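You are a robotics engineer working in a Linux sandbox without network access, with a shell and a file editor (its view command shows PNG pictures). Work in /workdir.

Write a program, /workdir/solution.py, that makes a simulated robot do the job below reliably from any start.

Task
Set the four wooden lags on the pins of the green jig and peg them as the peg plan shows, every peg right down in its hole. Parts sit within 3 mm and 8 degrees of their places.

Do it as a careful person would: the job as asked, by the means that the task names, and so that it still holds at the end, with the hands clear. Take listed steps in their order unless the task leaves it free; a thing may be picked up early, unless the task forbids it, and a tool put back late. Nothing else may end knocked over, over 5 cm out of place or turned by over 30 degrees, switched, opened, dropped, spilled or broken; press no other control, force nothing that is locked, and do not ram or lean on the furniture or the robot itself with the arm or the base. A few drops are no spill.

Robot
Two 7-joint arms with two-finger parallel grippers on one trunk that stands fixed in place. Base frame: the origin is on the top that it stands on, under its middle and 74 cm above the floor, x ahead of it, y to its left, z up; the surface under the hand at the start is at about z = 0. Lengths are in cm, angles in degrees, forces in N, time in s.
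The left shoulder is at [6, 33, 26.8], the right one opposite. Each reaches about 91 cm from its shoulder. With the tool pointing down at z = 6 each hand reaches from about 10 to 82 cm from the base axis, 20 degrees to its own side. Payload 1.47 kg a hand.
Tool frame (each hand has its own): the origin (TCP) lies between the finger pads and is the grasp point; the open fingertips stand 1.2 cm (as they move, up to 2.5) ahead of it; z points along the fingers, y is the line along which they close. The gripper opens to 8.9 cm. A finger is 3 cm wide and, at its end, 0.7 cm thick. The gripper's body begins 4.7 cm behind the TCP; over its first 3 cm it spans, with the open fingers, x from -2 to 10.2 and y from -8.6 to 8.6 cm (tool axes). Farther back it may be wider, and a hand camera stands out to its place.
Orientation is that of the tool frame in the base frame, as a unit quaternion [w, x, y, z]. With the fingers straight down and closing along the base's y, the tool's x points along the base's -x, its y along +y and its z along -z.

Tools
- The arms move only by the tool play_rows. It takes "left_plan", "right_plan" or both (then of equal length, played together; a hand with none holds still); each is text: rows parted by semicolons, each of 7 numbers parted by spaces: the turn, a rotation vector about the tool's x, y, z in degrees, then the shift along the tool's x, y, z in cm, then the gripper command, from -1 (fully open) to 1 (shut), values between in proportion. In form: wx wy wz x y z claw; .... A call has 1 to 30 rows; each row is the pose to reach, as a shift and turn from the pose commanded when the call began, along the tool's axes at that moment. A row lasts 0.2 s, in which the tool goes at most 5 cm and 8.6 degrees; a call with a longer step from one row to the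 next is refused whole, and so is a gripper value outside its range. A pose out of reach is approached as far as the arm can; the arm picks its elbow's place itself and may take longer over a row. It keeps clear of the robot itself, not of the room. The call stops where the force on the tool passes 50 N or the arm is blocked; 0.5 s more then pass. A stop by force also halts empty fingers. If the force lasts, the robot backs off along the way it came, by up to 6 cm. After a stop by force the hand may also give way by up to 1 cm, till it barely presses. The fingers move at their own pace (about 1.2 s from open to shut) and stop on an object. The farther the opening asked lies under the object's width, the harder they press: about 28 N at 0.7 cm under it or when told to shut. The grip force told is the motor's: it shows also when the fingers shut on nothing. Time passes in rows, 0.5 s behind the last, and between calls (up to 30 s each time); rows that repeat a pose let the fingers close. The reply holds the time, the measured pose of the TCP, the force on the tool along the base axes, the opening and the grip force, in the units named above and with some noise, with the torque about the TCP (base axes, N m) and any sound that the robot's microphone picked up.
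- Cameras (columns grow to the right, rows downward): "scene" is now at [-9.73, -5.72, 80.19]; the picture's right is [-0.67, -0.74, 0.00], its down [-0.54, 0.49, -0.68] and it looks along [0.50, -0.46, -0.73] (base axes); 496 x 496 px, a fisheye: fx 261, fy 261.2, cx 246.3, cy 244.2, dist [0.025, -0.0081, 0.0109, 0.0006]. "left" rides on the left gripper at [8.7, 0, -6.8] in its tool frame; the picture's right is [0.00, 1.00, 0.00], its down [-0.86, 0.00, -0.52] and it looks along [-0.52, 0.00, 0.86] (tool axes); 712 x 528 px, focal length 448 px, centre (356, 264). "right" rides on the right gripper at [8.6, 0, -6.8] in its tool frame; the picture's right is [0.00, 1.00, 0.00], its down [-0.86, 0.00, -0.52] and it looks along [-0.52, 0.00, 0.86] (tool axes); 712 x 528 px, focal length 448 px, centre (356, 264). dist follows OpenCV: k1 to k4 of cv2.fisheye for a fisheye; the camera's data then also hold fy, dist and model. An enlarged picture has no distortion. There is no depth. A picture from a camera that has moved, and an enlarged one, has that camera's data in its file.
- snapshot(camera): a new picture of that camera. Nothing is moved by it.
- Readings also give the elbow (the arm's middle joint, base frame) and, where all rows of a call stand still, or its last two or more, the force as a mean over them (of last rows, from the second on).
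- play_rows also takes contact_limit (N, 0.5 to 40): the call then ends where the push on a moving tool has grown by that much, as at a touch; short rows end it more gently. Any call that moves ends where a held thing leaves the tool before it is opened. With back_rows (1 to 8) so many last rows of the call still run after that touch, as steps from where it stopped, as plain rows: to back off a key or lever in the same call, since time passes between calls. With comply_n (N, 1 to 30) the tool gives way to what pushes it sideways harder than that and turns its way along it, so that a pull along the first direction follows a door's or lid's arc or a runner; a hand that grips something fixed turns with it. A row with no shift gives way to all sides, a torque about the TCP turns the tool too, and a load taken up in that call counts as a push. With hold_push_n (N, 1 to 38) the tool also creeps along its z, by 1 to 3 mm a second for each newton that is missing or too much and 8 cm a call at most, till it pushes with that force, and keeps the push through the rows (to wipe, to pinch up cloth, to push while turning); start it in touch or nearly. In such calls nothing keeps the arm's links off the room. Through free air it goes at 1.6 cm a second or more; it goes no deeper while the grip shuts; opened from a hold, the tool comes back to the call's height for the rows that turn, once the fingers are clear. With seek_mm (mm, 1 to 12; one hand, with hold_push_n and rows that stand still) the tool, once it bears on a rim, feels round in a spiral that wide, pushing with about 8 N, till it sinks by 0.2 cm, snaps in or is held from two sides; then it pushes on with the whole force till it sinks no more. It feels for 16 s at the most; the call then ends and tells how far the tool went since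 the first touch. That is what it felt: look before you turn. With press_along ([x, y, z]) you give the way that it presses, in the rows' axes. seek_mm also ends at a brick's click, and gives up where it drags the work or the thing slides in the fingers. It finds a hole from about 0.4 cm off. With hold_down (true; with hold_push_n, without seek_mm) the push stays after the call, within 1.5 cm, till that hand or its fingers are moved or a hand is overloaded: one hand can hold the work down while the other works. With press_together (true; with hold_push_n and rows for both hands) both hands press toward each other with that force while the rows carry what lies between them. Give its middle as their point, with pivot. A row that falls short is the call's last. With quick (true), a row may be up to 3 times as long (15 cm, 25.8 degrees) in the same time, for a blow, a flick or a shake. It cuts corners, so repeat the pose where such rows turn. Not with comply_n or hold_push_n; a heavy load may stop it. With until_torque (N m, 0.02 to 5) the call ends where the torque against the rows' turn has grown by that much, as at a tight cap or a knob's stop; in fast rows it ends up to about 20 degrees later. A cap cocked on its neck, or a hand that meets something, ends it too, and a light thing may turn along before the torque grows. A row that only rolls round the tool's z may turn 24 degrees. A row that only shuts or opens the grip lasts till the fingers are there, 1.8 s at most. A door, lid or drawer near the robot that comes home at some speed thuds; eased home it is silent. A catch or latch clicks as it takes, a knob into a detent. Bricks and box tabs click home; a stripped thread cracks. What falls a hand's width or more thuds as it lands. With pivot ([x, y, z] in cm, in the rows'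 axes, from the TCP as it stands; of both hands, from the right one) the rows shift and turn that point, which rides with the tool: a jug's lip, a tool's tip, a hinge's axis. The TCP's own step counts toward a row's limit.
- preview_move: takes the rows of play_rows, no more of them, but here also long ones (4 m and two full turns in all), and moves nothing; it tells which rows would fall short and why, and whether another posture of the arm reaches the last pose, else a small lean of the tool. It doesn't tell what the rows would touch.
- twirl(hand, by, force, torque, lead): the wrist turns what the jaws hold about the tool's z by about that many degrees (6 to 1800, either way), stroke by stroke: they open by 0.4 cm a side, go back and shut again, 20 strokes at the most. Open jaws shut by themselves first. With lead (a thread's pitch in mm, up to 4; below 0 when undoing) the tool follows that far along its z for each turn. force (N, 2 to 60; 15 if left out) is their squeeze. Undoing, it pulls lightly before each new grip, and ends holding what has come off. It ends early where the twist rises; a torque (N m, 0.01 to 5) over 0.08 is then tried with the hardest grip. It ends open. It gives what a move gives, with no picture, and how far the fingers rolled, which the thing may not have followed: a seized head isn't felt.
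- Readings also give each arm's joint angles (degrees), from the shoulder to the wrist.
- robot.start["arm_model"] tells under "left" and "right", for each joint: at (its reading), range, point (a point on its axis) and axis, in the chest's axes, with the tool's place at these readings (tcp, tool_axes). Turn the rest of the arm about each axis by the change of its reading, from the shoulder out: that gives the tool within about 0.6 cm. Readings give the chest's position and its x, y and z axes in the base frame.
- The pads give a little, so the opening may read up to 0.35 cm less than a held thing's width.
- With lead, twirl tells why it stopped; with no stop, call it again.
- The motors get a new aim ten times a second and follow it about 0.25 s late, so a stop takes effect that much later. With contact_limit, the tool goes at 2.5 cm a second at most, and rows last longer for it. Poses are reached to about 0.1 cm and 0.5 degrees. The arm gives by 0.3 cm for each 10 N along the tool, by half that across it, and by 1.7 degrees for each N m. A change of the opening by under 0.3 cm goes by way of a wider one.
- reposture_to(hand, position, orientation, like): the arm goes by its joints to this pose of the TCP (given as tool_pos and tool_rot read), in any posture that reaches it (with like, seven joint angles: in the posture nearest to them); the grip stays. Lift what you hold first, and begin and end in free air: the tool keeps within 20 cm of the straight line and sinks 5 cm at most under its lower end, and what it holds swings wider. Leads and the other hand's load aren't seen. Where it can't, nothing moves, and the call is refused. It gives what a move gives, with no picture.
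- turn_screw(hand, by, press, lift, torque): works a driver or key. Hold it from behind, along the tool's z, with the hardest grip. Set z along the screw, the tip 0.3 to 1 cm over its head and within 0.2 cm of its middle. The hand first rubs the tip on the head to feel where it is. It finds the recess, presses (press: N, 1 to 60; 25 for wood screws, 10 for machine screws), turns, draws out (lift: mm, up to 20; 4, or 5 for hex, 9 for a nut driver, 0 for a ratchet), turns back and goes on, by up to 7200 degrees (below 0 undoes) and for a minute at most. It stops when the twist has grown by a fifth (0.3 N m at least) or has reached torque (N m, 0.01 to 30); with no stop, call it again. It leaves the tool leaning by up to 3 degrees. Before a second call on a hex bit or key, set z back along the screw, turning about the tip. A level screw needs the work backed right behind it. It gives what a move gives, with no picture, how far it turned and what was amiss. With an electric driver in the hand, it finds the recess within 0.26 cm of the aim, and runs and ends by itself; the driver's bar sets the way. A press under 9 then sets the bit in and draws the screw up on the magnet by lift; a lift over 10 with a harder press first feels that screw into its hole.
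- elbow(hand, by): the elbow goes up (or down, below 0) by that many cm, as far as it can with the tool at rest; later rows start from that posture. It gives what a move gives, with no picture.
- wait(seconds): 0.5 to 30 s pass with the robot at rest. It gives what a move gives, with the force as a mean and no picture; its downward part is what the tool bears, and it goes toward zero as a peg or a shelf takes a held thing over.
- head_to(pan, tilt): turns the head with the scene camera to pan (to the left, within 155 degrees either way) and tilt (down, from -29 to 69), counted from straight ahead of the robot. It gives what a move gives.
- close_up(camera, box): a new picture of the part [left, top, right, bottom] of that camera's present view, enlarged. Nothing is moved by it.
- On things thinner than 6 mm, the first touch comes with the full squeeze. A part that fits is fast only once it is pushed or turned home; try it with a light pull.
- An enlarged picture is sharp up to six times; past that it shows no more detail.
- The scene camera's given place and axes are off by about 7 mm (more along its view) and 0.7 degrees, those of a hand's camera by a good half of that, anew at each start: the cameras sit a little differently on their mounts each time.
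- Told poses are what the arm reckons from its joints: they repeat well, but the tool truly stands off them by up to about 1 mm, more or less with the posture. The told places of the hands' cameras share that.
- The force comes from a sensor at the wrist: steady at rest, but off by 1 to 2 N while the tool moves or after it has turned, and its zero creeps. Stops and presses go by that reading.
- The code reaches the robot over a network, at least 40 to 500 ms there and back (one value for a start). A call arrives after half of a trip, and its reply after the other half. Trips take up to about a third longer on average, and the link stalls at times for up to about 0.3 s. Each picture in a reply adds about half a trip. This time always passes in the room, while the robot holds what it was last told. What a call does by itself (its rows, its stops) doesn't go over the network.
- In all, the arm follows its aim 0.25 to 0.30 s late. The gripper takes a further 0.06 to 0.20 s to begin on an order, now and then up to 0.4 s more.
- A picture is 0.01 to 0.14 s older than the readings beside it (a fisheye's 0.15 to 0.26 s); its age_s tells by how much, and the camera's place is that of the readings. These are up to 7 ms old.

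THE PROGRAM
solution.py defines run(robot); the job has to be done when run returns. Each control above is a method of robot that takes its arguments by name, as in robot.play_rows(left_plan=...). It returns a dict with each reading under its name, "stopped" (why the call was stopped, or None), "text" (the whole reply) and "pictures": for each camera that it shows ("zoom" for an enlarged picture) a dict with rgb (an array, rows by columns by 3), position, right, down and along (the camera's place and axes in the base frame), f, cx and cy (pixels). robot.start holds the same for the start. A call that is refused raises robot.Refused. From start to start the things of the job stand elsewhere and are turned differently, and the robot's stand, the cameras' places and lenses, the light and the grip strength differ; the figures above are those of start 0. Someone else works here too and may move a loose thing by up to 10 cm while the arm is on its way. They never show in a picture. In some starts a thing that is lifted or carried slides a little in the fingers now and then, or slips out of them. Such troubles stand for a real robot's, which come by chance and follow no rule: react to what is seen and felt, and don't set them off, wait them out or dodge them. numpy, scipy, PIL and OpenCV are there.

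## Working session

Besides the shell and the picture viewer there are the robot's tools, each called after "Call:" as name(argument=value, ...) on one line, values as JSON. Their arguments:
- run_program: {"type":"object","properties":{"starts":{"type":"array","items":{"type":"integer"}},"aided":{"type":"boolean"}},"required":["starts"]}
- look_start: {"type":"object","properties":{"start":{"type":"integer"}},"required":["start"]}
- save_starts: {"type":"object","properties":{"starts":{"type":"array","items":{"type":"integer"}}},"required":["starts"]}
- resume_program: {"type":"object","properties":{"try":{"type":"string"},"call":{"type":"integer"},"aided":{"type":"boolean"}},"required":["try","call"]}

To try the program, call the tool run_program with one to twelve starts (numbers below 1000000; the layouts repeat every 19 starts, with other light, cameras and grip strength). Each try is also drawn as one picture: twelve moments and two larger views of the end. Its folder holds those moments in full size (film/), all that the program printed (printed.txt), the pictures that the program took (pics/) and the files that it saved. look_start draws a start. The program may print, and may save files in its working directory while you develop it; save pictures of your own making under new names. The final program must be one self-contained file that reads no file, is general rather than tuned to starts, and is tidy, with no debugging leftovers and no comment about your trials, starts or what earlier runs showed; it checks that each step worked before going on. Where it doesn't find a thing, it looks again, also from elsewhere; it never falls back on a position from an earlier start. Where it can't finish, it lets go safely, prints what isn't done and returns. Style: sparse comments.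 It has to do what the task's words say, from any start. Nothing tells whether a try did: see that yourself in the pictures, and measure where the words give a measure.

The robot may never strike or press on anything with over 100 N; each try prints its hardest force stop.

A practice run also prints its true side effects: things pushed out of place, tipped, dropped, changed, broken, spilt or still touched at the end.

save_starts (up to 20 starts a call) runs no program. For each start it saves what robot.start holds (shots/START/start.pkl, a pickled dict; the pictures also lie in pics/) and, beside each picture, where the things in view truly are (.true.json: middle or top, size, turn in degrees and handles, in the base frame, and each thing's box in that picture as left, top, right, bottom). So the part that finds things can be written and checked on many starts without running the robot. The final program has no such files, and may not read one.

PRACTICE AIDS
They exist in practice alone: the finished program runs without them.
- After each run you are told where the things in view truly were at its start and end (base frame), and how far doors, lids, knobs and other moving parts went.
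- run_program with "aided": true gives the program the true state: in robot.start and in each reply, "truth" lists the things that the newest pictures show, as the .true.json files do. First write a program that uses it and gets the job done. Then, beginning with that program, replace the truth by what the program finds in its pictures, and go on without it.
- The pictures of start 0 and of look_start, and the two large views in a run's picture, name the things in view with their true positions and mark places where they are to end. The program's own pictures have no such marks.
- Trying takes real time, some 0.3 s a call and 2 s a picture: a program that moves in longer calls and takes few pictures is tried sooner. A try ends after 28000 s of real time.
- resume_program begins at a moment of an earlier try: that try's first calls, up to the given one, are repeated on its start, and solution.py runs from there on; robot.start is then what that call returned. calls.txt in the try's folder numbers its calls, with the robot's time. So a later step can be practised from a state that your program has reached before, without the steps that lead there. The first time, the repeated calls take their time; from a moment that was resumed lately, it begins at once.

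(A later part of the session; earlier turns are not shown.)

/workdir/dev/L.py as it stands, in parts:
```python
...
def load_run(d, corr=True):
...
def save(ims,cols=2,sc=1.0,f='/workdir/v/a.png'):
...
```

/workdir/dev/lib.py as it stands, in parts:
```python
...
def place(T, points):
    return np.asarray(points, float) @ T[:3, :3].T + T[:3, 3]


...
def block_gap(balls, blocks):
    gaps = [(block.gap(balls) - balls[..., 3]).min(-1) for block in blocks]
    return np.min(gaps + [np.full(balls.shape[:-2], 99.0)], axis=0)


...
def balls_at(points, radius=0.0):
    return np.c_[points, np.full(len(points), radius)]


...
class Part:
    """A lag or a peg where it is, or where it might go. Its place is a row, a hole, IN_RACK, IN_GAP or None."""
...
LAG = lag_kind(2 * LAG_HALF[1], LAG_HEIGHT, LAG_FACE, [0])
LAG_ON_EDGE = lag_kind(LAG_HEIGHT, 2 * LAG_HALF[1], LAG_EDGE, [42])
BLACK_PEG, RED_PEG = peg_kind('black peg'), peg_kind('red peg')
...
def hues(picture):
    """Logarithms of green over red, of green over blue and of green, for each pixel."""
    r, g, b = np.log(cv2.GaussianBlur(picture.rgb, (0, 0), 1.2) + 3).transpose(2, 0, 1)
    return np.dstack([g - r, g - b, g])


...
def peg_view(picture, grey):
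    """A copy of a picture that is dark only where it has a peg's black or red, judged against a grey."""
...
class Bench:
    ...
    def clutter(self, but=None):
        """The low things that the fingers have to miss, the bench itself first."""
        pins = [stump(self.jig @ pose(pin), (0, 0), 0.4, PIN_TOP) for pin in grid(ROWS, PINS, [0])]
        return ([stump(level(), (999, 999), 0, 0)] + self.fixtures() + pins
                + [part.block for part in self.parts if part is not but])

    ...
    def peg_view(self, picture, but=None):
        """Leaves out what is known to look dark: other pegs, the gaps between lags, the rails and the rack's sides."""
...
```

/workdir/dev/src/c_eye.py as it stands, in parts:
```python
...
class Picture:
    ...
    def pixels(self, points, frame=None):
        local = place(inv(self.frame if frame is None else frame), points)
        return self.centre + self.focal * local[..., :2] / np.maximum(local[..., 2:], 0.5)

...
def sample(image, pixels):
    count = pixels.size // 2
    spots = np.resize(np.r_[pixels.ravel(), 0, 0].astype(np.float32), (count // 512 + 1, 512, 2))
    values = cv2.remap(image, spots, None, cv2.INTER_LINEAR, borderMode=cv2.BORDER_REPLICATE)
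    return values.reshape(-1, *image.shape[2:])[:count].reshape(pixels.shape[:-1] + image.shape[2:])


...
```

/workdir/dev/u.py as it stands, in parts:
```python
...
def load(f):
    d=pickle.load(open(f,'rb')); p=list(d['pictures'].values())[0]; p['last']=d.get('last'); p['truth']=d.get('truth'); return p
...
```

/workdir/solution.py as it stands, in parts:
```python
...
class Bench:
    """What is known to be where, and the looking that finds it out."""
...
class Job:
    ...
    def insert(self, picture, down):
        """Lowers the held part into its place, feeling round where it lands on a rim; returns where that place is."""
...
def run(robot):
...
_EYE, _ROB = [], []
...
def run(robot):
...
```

```bash
cd /workdir; grep -E "MOVE|STOCK|SETBACK|INJECT|\] peg |REFUSED" runs/016_start2/notes.txt | cut -c1-170 | sed -n 14,72p;  grep -E "MOVE|STOCK|SETBACK|INJECT|\] peg |REFUSED" runs/016_start0/notes.txt | cut -c1-170 | sed -n 18,60p; grep -E "MOVE|STOCK|SETBACK|INJECT|\] peg |REFUSED" runs/016_start5/notes.txt | cut -c1-170 | sed -n 12,40p
```

```text
[266s c139 p47] MOVE lag [18.74  2.67  0.7 ] -> 2 [ 25.09 -28.05   2.3 ] cost 3.14 grip 1.40 [-2.1  0.   1.7] [ 37. -30.   3. 167. -20.  61. 142.]
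[298s c156 p52] MOVE lag [ 8.03 -5.29  0.7 ] -> 3 [ 29.29 -28.06   2.3 ] cost 8.74 grip 5.90 [8.05 0.   1.56] [  1. -39.   1. 172. -15.  49. 102.]
[327s c173 p57] MOVE red peg [ 28.95 -49.52   2.15] -> (0, 6) [ 16.65 -34.91   3.35] cost 3.44 grip 1 [-1.06  0.    1.16] [-43. -22.  34. 161.   9.  81. 170.]
[343s c181 p58] INJECT peg [ 19.56 -37.57  10.49]
[347s c183 p58] SETBACK the part slipped out of the fingers
[381s c201 p65] STOCK 0 r[ 18.8 -33.1   1.8]t90in a gap rack 12 undone 13
[381s c201 p65] MOVE lag [ 20.92 -27.97   2.3 ] -> None [19.    2.72  0.7 ] cost 6.71 grip 0.50 [-0.61  0.    1.71] [ 83.  16.  -0. 120. -21.  74. 154.]
[462s c233 p76] peg 0.37 0.31 [ 18.66 -31.96   2.76] 105.81
[473s c239 p79] peg 0.35 0.29 [ 18.6  -30.12   2.01] 90.01
[497s c251 p85] peg 0.31 0.24 [ 22.76 -42.98   1.45] 57.97
[534s c272 p95] peg 0.37 0.31 [ 12.91 -32.51   1.92] 36.43
[549s c281 p98] REFUSED reposture_to it found no way there; nothing moved
[559s c284 p99] REFUSED reposture_to it found no way there; nothing moved
[559s c285 p99] REFUSED reposture_to it found no way there; nothing moved
[660s c328 p119] peg 0.38 0.27 [ 12.75 -34.72   1.3 ] 33.02
[664s c330 p120] STOCK 1 l[19.   2.6  0.7]t0 rack 12 undone 14
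[664s c330 p120] MOVE lag [18.96  2.62  0.7 ] -> 1 [ 20.89 -28.04   2.3 ] cost 2.57 grip 0.50 [-0.61  0.    1.71] [ 51. -30.  -0. 169. -23.  71. 154.]
[667s c331 p120] SETBACK the hand cannot get over the place
[703s c345 p126] STOCK 1 l[19.   2.7  0.7]t0 rack 12 undone 14
[703s c345 p126] MOVE lag [19.02  2.66  0.7 ] -> 1 [ 20.89 -28.04   2.3 ] cost 3.52 grip 1.90 [-2.61  0.    1.71] [ 54. -26.  -0. 166. -21.  71. 156.]
[737s c363 p131] MOVE black peg [ 21.   -45.53   2.15] -> (0, 4) [ 16.65 -30.29   3.35] cost 3.32 grip 1 [-1.06  0.    1.16] [-21. -24.  41. 160.   9.  81. 166.]
[762s c377 p134] MOVE black peg [ 24.98 -45.54   2.15] -> (0, 1) [ 16.66 -23.39   3.35] cost 1.11 grip 0 [-0.71  0.    1.21] [ 52. -27.  14. 165.  -9.  73. 158.]
[786s c391 p137] MOVE black peg [ 17.03 -45.52   2.15] -> (1, 5) [ 20.87 -32.56   3.35] cost 0.90 grip 0 [-0.71  0.    1.21] [ 26. -28.   3. 166. -16.  73. 158.]
[810s c405 p140] MOVE black peg [ 13.04 -45.52   2.15] -> (0, 0) [ 16.67 -21.09   3.35] cost 2.37 grip 0 [-0.71  0.    1.21] [ 41. -24.  27. 161.  -4.  72. 156.]
[834s c419 p143] MOVE black peg [ 21.   -49.51   2.15] -> (1, 2) [ 20.89 -25.66   3.35] cost 0.94 grip 0 [-0.71  0.    1.21] [ 54. -26.   1. 165. -20.  72. 156.]
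[858s c433 p146] MOVE black peg [ 24.96 -49.52   2.15] -> (1, 1) [ 20.89 -23.36   3.35] cost 1.13 grip 0 [-0.71  0.    1.21] [ 56. -21.   1. 161. -19.  72. 158.]
[882s c447 p149] MOVE black peg [ 17.02 -49.51   2.15] -> (2, 4) [ 25.03 -30.37   3.35] cost 0.87 grip 0 [-0.71  0.    1.21] [ 32. -24.   5. 163. -24.  68. 150.]
[898s c455 p150] INJECT peg [ 25.75 -34.93  10.61]
[901s c457 p150] SETBACK the part slipped out of the fingers
[932s c475 p157] peg 0.39 0.52 [ 23.67 -35.15   3.79] 129.56
[932s c475 p157] STOCK 1 b[ 23.7 -35.1   3.7]t130 rack 5 undone 7
[932s c475 p157] MOVE black peg [ 23.67 -35.15   3.71] -> None [23.93 -5.24  0.65] cost 14.71 grip 10.50 [-2.12 -0.   -2.76] [  24.    5.    8.  142.   43.   65. -148.]
[983s c504 p166] peg 0.64 0.72 [23.94 -5.17  0.7 ] 90.47
[983s c504 p166] STOCK 1 b[23.9 -5.2  0.7]t90 rack 5 undone 7
[983s c504 p166] MOVE black peg [23.94 -5.17  0.66] -> (2, 3) [ 25.05 -28.06   3.35] cost 8.02 grip 6 [-2.21  0.    0.17] [ -27.  -17.  -12.  168.   38.   70. -154.]
[1014s c520 p169] MOVE black peg [ 12.98 -49.51   2.15] -> (2, 4) [ 25.05 -30.36   3.35] cost 1.71 grip 0 [-0.71  0.    1.21] [ -28.  -37.   -1.  173.   33.   66. -138.]
[1030s c528 p170] INJECT peg [ 24.81 -35.13  10.63]
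[1033s c530 p170] SETBACK the part slipped out of the fingers
[1062s c546 p177] peg 0.31 0.24 [ 28.65 -41.23   0.51] 111.92
[1281s c622 p212] STOCK 2 rack 4 undone 6
[1281s c622 p212] MOVE black peg [ 24.95 -53.53   2.15] -> (2, 4) [ 25.07 -30.36   3.35] cost 2.88 grip 1 [-1.06  0.    1.16] [ -23.  -14.    1.  157.   25.   74. -158.]
[1306s c636 p215] MOVE black peg [ 20.95 -53.53   2.15] -> (2, 2) [ 25.08 -25.76   3.35] cost 1.63 grip 0 [-0.71  0.    1.21] [ -14.  -36.    0.  173.   36.   64. -136.]
[1330s c650 p218] MOVE black peg [ 16.95 -53.52   2.15] -> (3, 5) [ 29.31 -32.61   3.35] cost 0.83 grip 0 [-0.71  0.    1.21] [ -26.  -24.   -2.  164.   34.   62. -140.]
[1354s c664 p221] MOVE black peg [ 12.94 -53.52   2.15] -> (3, 3) [ 29.32 -28.01   3.35] cost 1.03 grip 0 [-0.71  0.    1.21] [ -15.  -14.    3.  156.   28.   67. -150.]
[1425s c707 p237] peg 0.50 0.41 [ 12.24 -30.93   0.62] 71.60
[1425s c707 p237] STOCK 0 r[ 18.8 -33.1   1.8]t90in a gap b[ 12.2 -30.9   0.8]t72 rack 0 undone 2
[1425s c707 p237] MOVE black peg [ 20.99 -23.39   3.35] -> in the rack [ 12.99 -53.51   2.15] cost 6.18 grip 0 [-0.71  0.    1.21] [-38. -27.  -3. 167. -35.  64. 142.]
[1460s c722 p240] MOVE black peg [ 20.99 -25.67   3.35] -> in the rack [ 13.   -49.51   2.15] cost 5.20 grip 0 [-0.71  0.    1.21] [-40. -24.   1. 164. -22.  71. 154.]
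[1486s c736 p243] MOVE black peg [ 20.95 -32.51   3.35] -> in the rack [ 16.99 -53.53   2.15] cost 5.02 grip 0 [-0.71  0.    1.21] [-37. -15.  -1. 157. -28.  67. 150.]
[1511s c750 p246] MOVE lag [ 20.96 -27.96   2.3 ] -> None [27.5   4.25  0.7 ] cost 6.82 grip 0.50 [-0.61  0.    1.71] [ 77.  21.  -4. 113. -25.  73. 146.]
[1562s c776 p254] SETBACK the peg rack is not to be seen
[1590s c792 p262] SETBACK the peg rack is not to be seen
[1615s c808 p270] SETBACK the peg rack is not to be seen
[1641s c824 p278] SETBACK the peg rack is not to be seen
[1665s c840 p286] SETBACK the peg rack is not to be seen
[1690s c856 p294] SETBACK the peg rack is not to be seen
[1716s c872 p302] SETBACK the peg rack is not to be seen
[1744s c888 p310] SETBACK the peg rack is not to be seen
[1770s c904 p318] SETBACK the peg rack is not to be seen
[347s c220 p69] MOVE black peg [ 17.04 -60.57   2.15] -> (1, 1) [ 20.88 -38.45   3.35] cost 0.65 grip 0 [-0.71  0.    1.21] [ -47.  -26.   -0.  165.   19.   73. -158.]
[359s c228 p70] INJECT peg [ 21.49 -48.56  11.23]
[362s c230 p70] SETBACK the part slipped out of the fingers
[379s c246 p77] peg 0.54 0.50 [ 21.6  -47.38   4.67] 0.80
[379s c246 p77] STOCK 0 b[ 21.6 -47.4   4.6]t0 rack 10 undone 11
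[379s c246 p77] MOVE black peg [ 21.61 -47.38   4.65] -> (1, 2) [ 20.93 -40.71   3.35] cost 0.32 grip 0 [-0.71  0.    1.21] [ -56.  -27.    1.  163.   20.   75. -156.]
[398s c260 p80] MOVE black peg [ 12.99 -60.56   2.15] -> (1, 1) [ 20.93 -38.41   3.35] cost 2.32 grip 0 [-0.71  0.    1.21] [ -59.  -40.   -2.  174.   26.   72. -144.]
[417s c274 p83] MOVE black peg [ 24.97 -64.56   2.15] -> (0, 4) [ 16.76 -45.32   3.35] cost 0.50 grip 0 [-0.71  0.    1.21] [ -72.  -26.   -4.  164.   18.   72. -156.]
[419s c275 p83] SETBACK the hand cannot get over the place
[429s c285 p87] STOCK 0 rack 9 undone 9
[429s c285 p87] MOVE black peg [ 24.99 -64.58   2.15] -> (0, 4) [ 16.79 -45.37   3.35] cost 0.55 grip 0 [-0.71  0.    1.21] [ -72.  -26.   -4.  164.   18.   72. -156.]
[443s c293 p88] INJECT peg [ 17.79 -50.43  11.24]
[446s c295 p88] SETBACK the part slipped out of the fingers
[462s c311 p95] peg 0.42 0.43 [ 21.69 -50.9    3.55] 86.89
[462s c311 p95] STOCK 0 b[ 21.7 -50.9   3.6]t90 rack 8 undone 9
[462s c311 p95] MOVE black peg [ 21.69 -50.9    3.65] -> None [ 30.25 -17.35   0.65] cost 11.92 grip 10.50 [-2.12 -0.   -2.76] [ 63.  10. -10. 135. -24.  75. 158.]
[514s c343 p104] peg 0.36 0.30 [ 12.54 -33.7    0.47] 107.29
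[521s c349 p107] peg 0.34 0.34 [ 12.93 -32.32   1.7 ] 28.50
[538s c359 p112] peg 0.61 0.72 [ 30.23 -18.78   0.62] 90.79
[538s c359 p112] STOCK 0 b[ 30.2 -18.8   0.7]t90 rack 8 undone 9
[538s c359 p112] MOVE black peg [ 30.23 -18.78   0.65] -> (2, 2) [ 25.14 -40.73   3.35] cost 8.37 grip 6 [-2.21  0.    0.17] [ -51.   -7.  -14.  157.   34.   74. -158.]
[563s c374 p115] MOVE black peg [ 21.   -64.56   2.15] -> (0, 4) [ 16.77 -45.34   3.35] cost 1.39 grip 0 [-0.71  0.    1.21] [ -24.  -24.  -40.  158.   -2.   73. -156.]
[581s c388 p118] MOVE red peg [ 29.02 -64.55   2.15] -> (0, 6) [ 16.77 -49.94   3.35] cost 0.47 grip 0 [-0.71  0.    1.21] [ -88.  -26.   -1.  166.   29.   67. -146.]
[592s c396 p119] INJECT peg [ 24.81 -62.3   11.73]
[595s c398 p119] SETBACK the part slipped out of the fingers
[613s c413 p126] peg 0.62 0.63 [ 24.89 -61.34   3.4 ] 0.86
[613s c413 p126] STOCK 0 r[ 24.9 -61.3   3.4]t0 rack 6 undone 7
[613s c413 p126] MOVE red peg [ 24.9  -61.34   3.44] -> (0, 6) [ 16.72 -50.     3.35] cost 0.83 grip 0 [-0.71  0.    1.21] [-30. -24.   1. 164. -27.  67. 148.]
[633s c427 p129] MOVE black peg [ 17.08 -64.56   2.15] -> (1, 5) [ 20.94 -47.6    3.35] cost 0.37 grip 0 [-0.71  0.    1.21] [-20. -17.   0. 158. -23.  69. 154.]
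[654s c442 p132] MOVE black peg [ 13.06 -64.56   2.15] -> (2, 3) [ 25.14 -43.01   3.35] cost 1.49 grip 0 [-0.71  0.    1.21] [  8. -38.  -3. 174. -41.  62. 132.]
[676s c458 p135] MOVE black peg [ 25.05 -68.52   2.15] -> (2, 4) [ 25.14 -45.31   3.35] cost 1.54 grip 0 [-0.71  0.    1.21] [ -52.  -12.   -2.  153.   21.   70. -156.]
[699s c473 p138] MOVE black peg [ 21.07 -68.53   2.15] -> (3, 0) [ 29.34 -36.11   3.35] cost 0.50 grip 0 [-0.71  0.    1.21] [ -35.  -15.    3.  156.   28.   67. -150.]
[716s c487 p141] MOVE black peg [ 17.08 -68.55   2.15] -> (3, 3) [ 29.34 -43.01   3.35] cost 0.48 grip 0 [-0.71  0.    1.21] [ -47.  -22.   -3.  164.   38.   58. -136.]
[736s c501 p144] MOVE black peg [ 13.07 -68.57   2.15] -> (3, 5) [ 29.34 -47.61   3.35] cost 0.37 grip 0 [-0.71  0.    1.21] [ -57.  -23.    1.  165.   46.   53. -130.]
[760s c520 p149] STOCK 0 rack 0 undone 0
[164s c99 p31] MOVE lag [  8.07 -14.15   0.7 ] -> 3 [ 29.28 -37.98   2.3 ] cost 4.67 grip 1.40 [1.9 0.  1.7] [  2. -35.  -0. 172. -34.  49. 116.]
[194s c117 p36] MOVE black peg [ 24.99 -55.46   2.15] -> (0, 1) [ 16.65 -33.44   3.35] cost 3.95 grip 1 [-1.06  0.    1.16] [-36. -23.  37. 161.   9.  81. 168.]
[214s c131 p39] MOVE black peg [ 20.98 -55.47   2.15] -> (0, 0) [ 16.65 -31.14   3.35] cost 5.08 grip 1 [-1.06  0.    1.16] [ 30. -29.  19. 168.  -9.  78. 158.]
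[235s c145 p42] MOVE black peg [ 16.99 -55.48   2.15] -> (0, 4) [ 16.67 -40.34   3.35] cost 1.05 grip 0 [-0.71  0.    1.21] [-23. -29.  13. 166.  -8.  75. 160.]
[248s c153 p43] INJECT peg [ 18.76 -47.65  10.51]
[251s c155 p43] SETBACK the part slipped out of the fingers
[270s c171 p50] peg 0.55 0.67 [ 17.57 -42.9    3.65] 91.95
[270s c171 p50] STOCK 0 b[ 17.6 -42.9   3.6]t90 rack 10 undone 11
[270s c171 p50] MOVE black peg [ 17.57 -42.9    3.65] -> None [ 26.03 -14.18   0.65] cost 10.12 grip 9.73 [-2.26  0.   -1.45] [ 58. -25.  -3. 167. -37.  41. 114.]
[289s c179 p51] INJECT peg [ 26.61 -35.66   8.96]
[292s c181 p51] SETBACK the part slipped out of the fingers
[321s c198 p58] peg 0.50 0.67 [ 27.9  -35.08   3.61] 89.63
[321s c198 p58] STOCK 0 b[ 27.9 -35.1   3.7]t90 rack 10 undone 11
[321s c198 p58] MOVE black peg [ 27.9  -35.08   3.66] -> (1, 1) [ 20.9  -33.39   3.35] cost 8.67 grip 6 [-2.26  0.   -0.  ] [ -85.   12.   53.  146.   10.   84. -164.]
[349s c213 p61] MOVE black peg [ 13.01 -55.52   2.15] -> (0, 4) [ 16.67 -40.26   3.35] cost 1.17 grip 0 [-0.71  0.    1.21] [ -60.  -32.   -3.  168.   14.   76. -160.]
[370s c228 p64] MOVE black peg [ 24.96 -59.5    2.15] -> (1, 2) [ 20.9  -35.69   3.35] cost 1.18 grip 0 [-0.71  0.    1.21] [ -47.  -36.   -1.  172.   23.   73. -150.]
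[390s c242 p67] MOVE red peg [ 28.97 -59.49   2.15] -> (0, 6) [ 16.66 -44.86   3.35] cost 0.45 grip 0 [-0.71  0.    1.21] [ -73.  -27.   -3.  165.   18.   72. -156.]
[404s c251 p68] INJECT peg [ 21.84 -54.53  10.24]
[408s c253 p68] SETBACK the part slipped out of the fingers
[431s c269 p75] peg 0.45 0.42 [ 21.84 -53.81   3.54] 2.42
[431s c269 p75] STOCK 0 r[ 21.9 -53.8   3.5]t0 rack 7 undone 8
[431s c269 p75] MOVE red peg [ 21.87 -53.82   3.46] -> (0, 6) [ 16.7  -44.92   3.35] cost 0.65 grip 0 [-0.71  0.    1.21] [-19. -29.   2. 167. -21.  72. 154.]
[453s c283 p78] MOVE black peg [ 20.97 -59.46   2.15] -> (1, 5) [ 20.92 -42.59   3.35] cost 0.42 grip 0 [-0.71  0.    1.21] [ -6. -23.   0. 163. -21.  71. 156.]
[474s c297 p81] MOVE black peg [ 16.97 -59.47   2.15] -> (2, 2) [ 25.09 -35.71   3.35] cost 0.74 grip 0 [-0.71  0.    1.21] [ 11. -19.   5. 159. -19.  70. 156.]
[496s c311 p84] MOVE black peg [ 12.97 -59.47   2.15] -> (2, 3) [ 25.09 -38.01   3.35] cost 1.74 grip 0 [-0.71  0.    1.21] [ 20. -34.  -0. 171. -33.  66. 140.]
[517s c325 p87] MOVE black peg [ 20.98 -63.46   2.15] -> (2, 4) [ 25.09 -40.31   3.35] cost 1.36 grip 0 [-0.71  0.    1.21] [ 14. -36.  -1. 173. -36.  64. 136.]
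[538s c339 p90] MOVE black peg [ 24.97 -63.47   2.15] -> (3, 0) [ 29.29 -31.09   3.35] cost 0.78 grip 0 [-0.71  0.    1.21] [ 18. -10.   6. 151. -20.  70. 156.]
[559s c354 p93] MOVE black peg [ 16.98 -63.47   2.15] -> (3, 3) [ 29.3  -37.99   3.35] cost 0.80 grip 0 [-0.71  0.    1.21] [ 15. -14.  -3. 156. -28.  67. 150.]
[580s c368 p96] MOVE black peg [ 12.97 -63.48   2.15] -> (3, 5) [ 29.3  -42.59   3.35] cost 0.89 grip 0 [-0.71  0.    1.21] [  2. -16.   1. 158. -33.  63. 144.]
```

```bash
cd /workdir; ls runs/016_start1 runs/016_start1/pics | head -20; cp solution.py dev/sol_016.py; cat > dev/replay.py <<'E'
"""python3 dev/replay.py sol_016 016_start1: replays a run offline, pickling the state at each examine"""
import sys, glob, pickle, importlib, os, copy, types
sys.path.insert(0,'/workdir/dev')
import numpy as np
from PIL import Image
S=importlib.import_module(sys.argv[1]); name=sys.argv[2]; d='/workdir/runs/'+name
L=pickle.load(open(d+'/log.pkl','rb'))
files=[f for f in glob.glob(d+'/pics/*.png') if not f.split('/')[-1].startswith('000_')]
files.sort(key=lambda f:int(f.split('/')[-1].split('_')[0]))
class Rob:
    class Refused(Exception): pass
    def __init__(s):
        s.start=L['start']; s.k=0
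        s.start['pictures']['right']['rgb']=np.array(Image.open(d+'/pics/000_right.png').convert('RGB'))
    def __getattr__(s,n):
        def call(**kw):
            e=L['log'][s.k]; s.k+=1
            assert e['name']==n,(s.k,e['name'],n)
            if 'refused' in e: raise s.Refused(e['refused'])
            o=dict(e['out'])
            if 'shot' in e:
                o['pictures']={'right':dict(e['shot'],rgb=np.array(Image.open(files[e['pic']-1]).convert('RGB')))}
            return o
        return call
out=[]
ex=S.Bench.examine
def examine(self,line):
    r=S._ROB[0]; p0=r.pics
    st=dict(line=line,jig=self.jig,rack=self.rack,grey=self.grey,parts=[(p.kind.name,p.kind is S.LAG_ON_EDGE,p.frame,p.place) for p in self.parts])
    ex(self,line)
    st['pics']=list(range(p0+1,r.pics+1)); out.append(st)
    pickle.dump(out,open(f'/workdir/dev/ex_{name}.pkl','wb'))
S.Bench.examine=examine
os.makedirs('/tmp/rp_'+name,exist_ok=True); os.chdir('/tmp/rp_'+name)
if os.path.exists('notes.txt'): os.remove('notes.txt')
S.run(Rob())
print(len(out))
E
(OMP_NUM_THREADS=1 timeout 560 python3 dev/replay.py sol_016 016_start1 > /tmp/r1.txt 2>&1 &) ; for s in 5 0 2; do OMP_NUM_THREADS=1 timeout 400 python3 dev/replay.py sol_016 016_start$s 2>&1 | tail -3; done; tail -3 /tmp/r1.txt
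```

```text
runs/016_start1:
calls.txt
film
film.png
log.pkl
notes.txt
pics
printed.txt
solution.py

runs/016_start1/pics:
000_left.json
000_left.png
000_right.json
000_right.png
000_scene.json
000_scene.png
004_right.json
004_right.png
006_right.json
Setback: the part slipped out of the fingers; looking again.
All lags are on their pins and pegged as the plan shows.
3
Setback: the part slipped out of the fingers; looking again.
All lags are on their pins and pegged as the plan shows.
6
Not done: hole 6 of lag 2
Not done: hole 1 of lag 4
39
```

```bash
cd /workdir; cat > dev/ex.py <<'E'
import sys,os; sys.path.insert(0,'/workdir/dev')
from L import *
def mkbench(R,st):
    b=Bench(R.arm,R.eye); b.jig,b.rack,b.grey=st['jig'],st['rack'],st['grey']
    K={'lag':LAG,'black peg':BLACK_PEG,'red peg':RED_PEG}
    b.parts=[Part(LAG_ON_EDGE if e else K[n],f,pl) for n,e,f,pl in st['parts']]
    return b
def cases(names=None):
    for f in sorted(glob.glob('/workdir/dev/ex_*.pkl')):
        name=f.split('ex_')[1][:-4]
        if names and name not in names: continue
        R=load_run(name); es=[e for e in R.log if 'shot' in e]
        for i,st in enumerate(pickle.load(open(f,'rb'))):
            if len(st['pics'])<2: continue
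            b=mkbench(R,st); line=st['line']
            spot=line[np.argmax(block_gap(balls_at(line)[:,None],b.clutter())>0.5)]
            T={tuple(t['centre']):t for k in st['pics'] for t in es[k-1]['out'].get('truth') or [] if t['name'].endswith('peg')}
            T=[t for c,t in T.items() if all(norm(p.middle-c)>0.6 for p in b.pegs) and norm((spot-c)[:2])<3.5]
            yield types.SimpleNamespace(name=name,i=i,R=R,b=b,line=line,spot=spot,ks=st['pics'],truth=T[0] if T else None)
if __name__=='__main__':
    for c in cases():
        t=c.truth
        print(c.name[4:],c.i,c.ks[0],place(inv(c.b.jig),c.spot).round(1),t and (t['name'][0],t['centre'],t['yaw'],t['tilt']))
E
python3 dev/ex.py > /tmp/ex.txt; wc -l /tmp/ex.txt; grep -v None /tmp/ex.txt; grep None /tmp/ex.txt | grep -v start1 | cut -d' ' -f1,2,4-12 | tr -s ' ' | paste - - - | sed 's/None//g'
```

```text
100 /tmp/ex.txt
start0 0 75 [-2.  -4.7  3.6] ('b', [21.6, -47.4, 4.7], -56.0, 0)
start0 1 93 [-1.8 -7.5  3.6] ('b', [20.5, -50.6, 3.7], 81.0, 90)
start0 4 110 [ 7.2 24.7  0.6] ('b', [30.2, -18.8, 0.6], 178.0, 90)
start0 5 124 [  2.3 -19.1   2.4] ('r', [24.9, -61.3, 3.5], -107.0, 0)
start1 0 73 [-4.2 -8.2  2. ] ('r', [18.9, -39.9, 1.9], 178.0, 90)
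start1 1 84 [-4.2 -8.8  2.2] ('r', [18.7, -39.8, 1.9], 178.0, 90)
start1 2 87 [-4.3 -7.   1.8] ('r', [18.7, -39.8, 1.9], 178.0, 90)
start1 16 156 [ -4.6 -17.9   2.4] ('b', [18.1, -51.2, 3.5], -74.0, 0)
start1 17 164 [  4.2 -11.1   1.8] ('b', [27.3, -43.3, 2.2], 118.0, 108)
start1 24 209 [-4.2 -8.2  2. ] ('r', [18.7, -39.8, 1.9], 178.0, 90)
start1 26 215 [  4.  -11.8   1.8] ('b', [27.3, -43.3, 2.2], 118.0, 108)
start1 61 324 [-4.2 -8.8  2.2] ('r', [18.7, -39.8, 1.9], 178.0, 90)
start1 62 327 [-4.4 -7.   1.8] ('r', [18.7, -39.8, 1.9], 178.0, 90)
start1 69 378 [-4.2 -8.2  2. ] ('r', [18.7, -39.8, 1.9], 178.0, 90)
start1 71 384 [  4.  -11.7   1.8] ('b', [27.3, -43.3, 2.2], 118.0, 108)
start2 0 63 [-4.2 -4.4  1.8] ('r', [18.8, -31.4, 1.9], -175.0, 90)
start2 1 74 [-4.2 -5.1  1.8] ('r', [18.8, -31.4, 1.9], -175.0, 90)
start2 2 77 [-4.2 -3.8  1.8] ('r', [18.8, -31.4, 1.9], -175.0, 90)
start2 16 155 [ 0.  -7.4  1.8] ('b', [23.7, -35.2, 3.7], -109.0, 121)
start2 17 164 [ 0.6 23.1  0.6] ('b', [24.0, -5.1, 0.7], -119.0, 90)
start2 18 175 [  6.2 -13.9   0.6] ('b', [28.6, -42.0, 0.7], 69.0, 90)
start2 22 184 [  5.2 -13.6   0.6] ('b', [28.6, -42.0, 0.7], 69.0, 90)
start2 25 202 [  4.1 -14.    0.6] ('b', [28.6, -42.0, 0.7], 69.0, 90)
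start2 36 229 [-4.2 -4.4  1.8] ('r', [18.8, -31.4, 1.9], -175.0, 90)
start2 37 232 [  5.7 -13.8   0.6] ('b', [28.6, -42.0, 0.7], 69.0, 90)
start5 0 48 [-6.  -4.9  3.6] ('b', [17.6, -42.9, 3.7], -93.0, 90)
start5 1 56 [4.2 2.4 1.8] ('b', [27.9, -35.1, 3.6], 139.0, 89)
start5 2 73 [ -1.5 -16.6   2.4] ('r', [21.8, -53.8, 3.5], -68.0, 0)
start0 2 [-10.6 8.9 0.6] 	start0 3 [-10.4 10.3 0.6] 	start2 3 [ 0.2 -13. 0.6] 
start2 4 [ -0.9 -14.9 0.6] 	start2 5 [ 2.8 -14.9 0.6] 	start2 6 [ -5.1 -13. 1. ] 
start2 7 [-10.4 -3.6 0.6] 	start2 10 [-17.2 28.6 0.6] 	start2 12 [8.1 9.6 2.6] 
start2 14 [10.5 -7.8 0.8] 	start2 15 [-10.4 -7. 1. ] 	start2 19 [ -2. -13.2 0.6] 
start2 21 [ -6.4 -14.5 0.6] 	start2 23 [ 8.2 -9.1 2.4] 	start2 24 [10.4 8. 1. ] 
start2 30 [-8.1 9.7 2.2] 	start2 38 [-10.8 -2.8 0.6] 	
```

```bash
cd /workdir; cat > dev/t_a.py <<'E'
import sys; sys.path.insert(0,'dev')
from ex import *
want={('016_start1',1),('016_start1',17),('016_start2',18),('016_start2',37),('016_start0',1),('016_start5',2)}
ims=[]
for c in cases():
    if (c.name,c.i) in want:
        P=[c.R.P[k] for k in c.ks]
        V=[c.b.peg_view(p) for p in P]
        ims+= [p.rgb[164:364,256:456]*1.6 for p in P]+[np.where(v.free[...,None],(v.rgb-75)*10,[0,0,120])[164:364,256:456] for v in V]
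save(ims,6,1.1)
E
python3 dev/t_a.py
```

```text
(no output)
```

View /workdir/v/a.png

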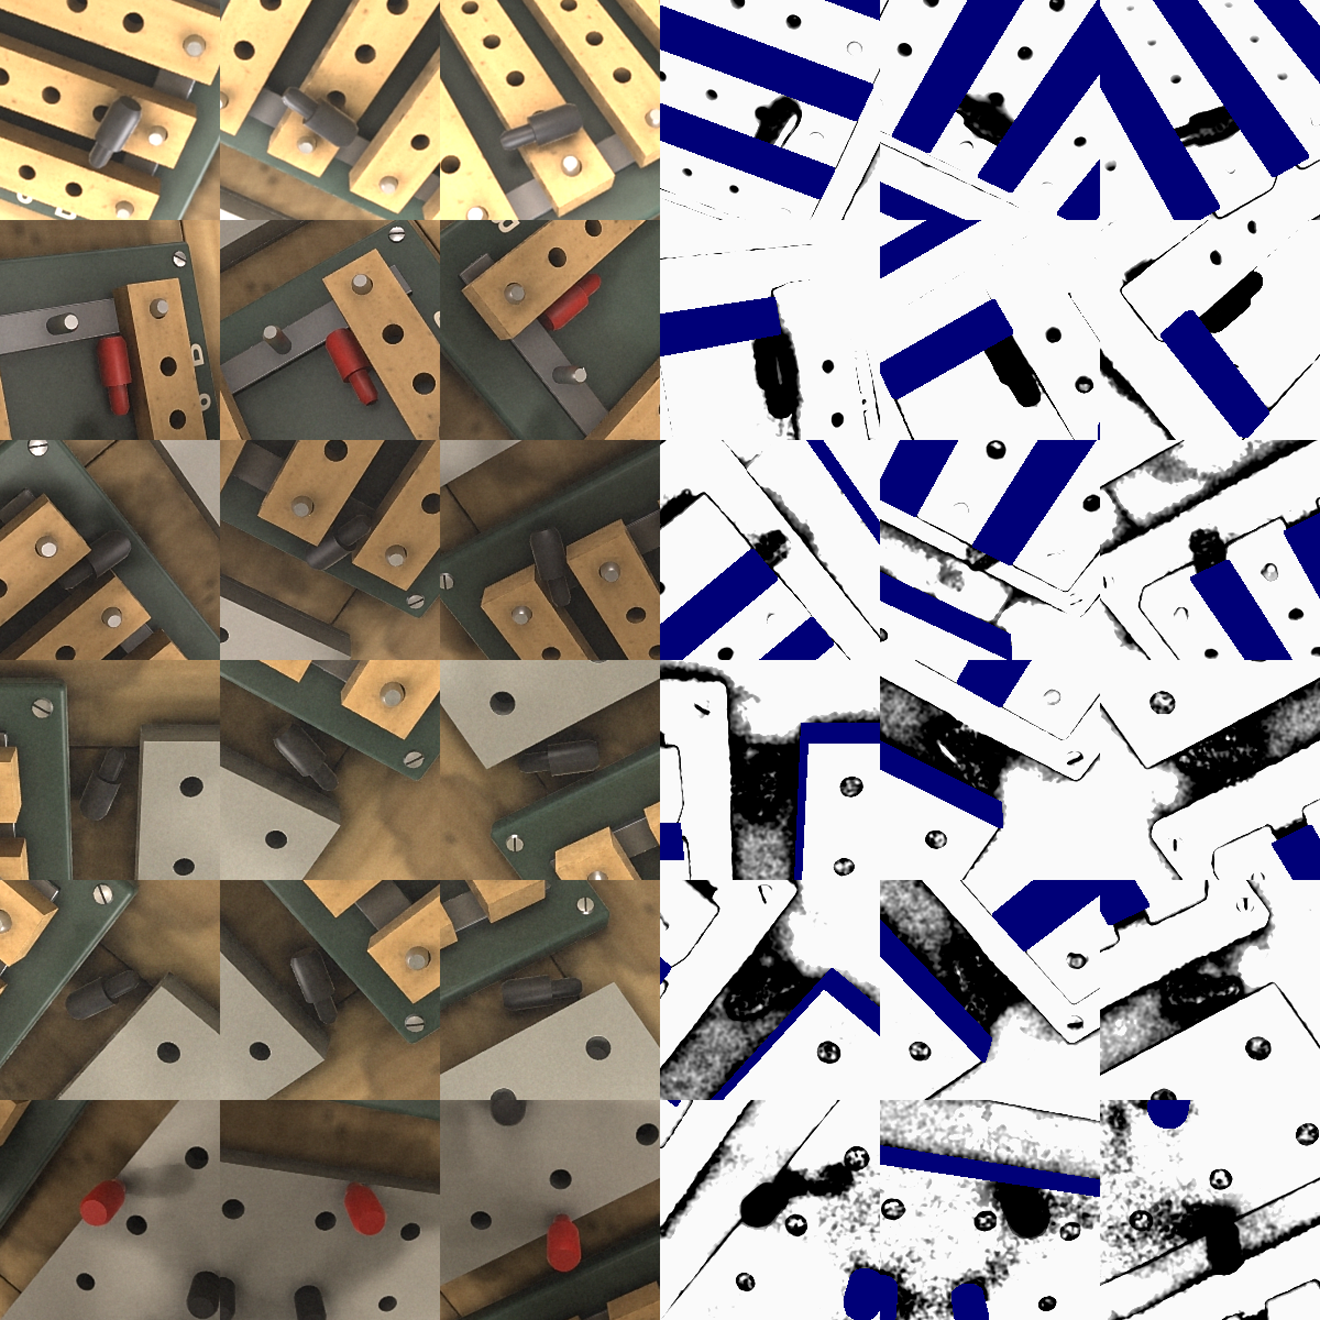

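```bash
cd /workdir; cat > dev/t_a.py <<'E'
import sys; sys.path.insert(0,'dev')
from ex import *
want={('016_start1',1),('016_start1',17),('016_start2',18),('016_start2',37),('016_start0',1),('016_start5',2)}
ims=[]
def val(p,grey):
    green, yellow, light = (hues(p) - grey).transpose(2, 0, 1)
    return light + 6*np.clip(green+0.04,0,0.2) + 6*np.clip(yellow+0.1,0,0.35) - 3*np.clip(-green-0.5,0,0.5)
for c in cases():
    if (c.name,c.i) in want:
        P=[c.R.P[k] for k in c.ks]
        t=np.array(c.truth['centre'])
        print(c.name,c.i,[ (sample(hues(p),p.pixels(t))-c.b.grey).round(2) for p in P])
        ims+= [p.rgb[164:364,256:456]*1.6 for p in P]+[(100+45*val(p,c.b.grey))[164:364,256:456] for p in P]
save(ims,6,1.1)
E
python3 dev/t_a.py
```

```text
016_start0 1 [array([-0.01, -0.01, -0.85], dtype=float32), array([-0.01,  0.03, -1.01], dtype=float32), array([-0.01, -0.02, -0.67], dtype=float32)]
016_start1 1 [array([-0.84,  0.01, -0.55], dtype=float32), array([-0.72, -0.  , -0.58], dtype=float32), array([-0.67,  0.02, -0.58], dtype=float32)]
016_start1 17 [array([-0.02, -0.02, -0.97], dtype=float32), array([ 0.02, -0.03, -1.1 ], dtype=float32), array([-0.02, -0.02, -0.92], dtype=float32)]
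016_start2 18 [array([-0.  , -0.03, -1.13], dtype=float32), array([-0.01, -0.  , -1.07], dtype=float32), array([-0.  , -0.04, -0.98], dtype=float32)]
016_start2 37 [array([ 0.  , -0.05, -1.24], dtype=float32), array([-0.01,  0.01, -1.21], dtype=float32), array([-0.01, -0.04, -0.93], dtype=float32)]
016_start5 2 [array([-0.92,  0.09, -1.45], dtype=float32), array([-1.07,  0.09, -1.39], dtype=float32), array([-1.08,  0.05, -1.27], dtype=float32)]
```

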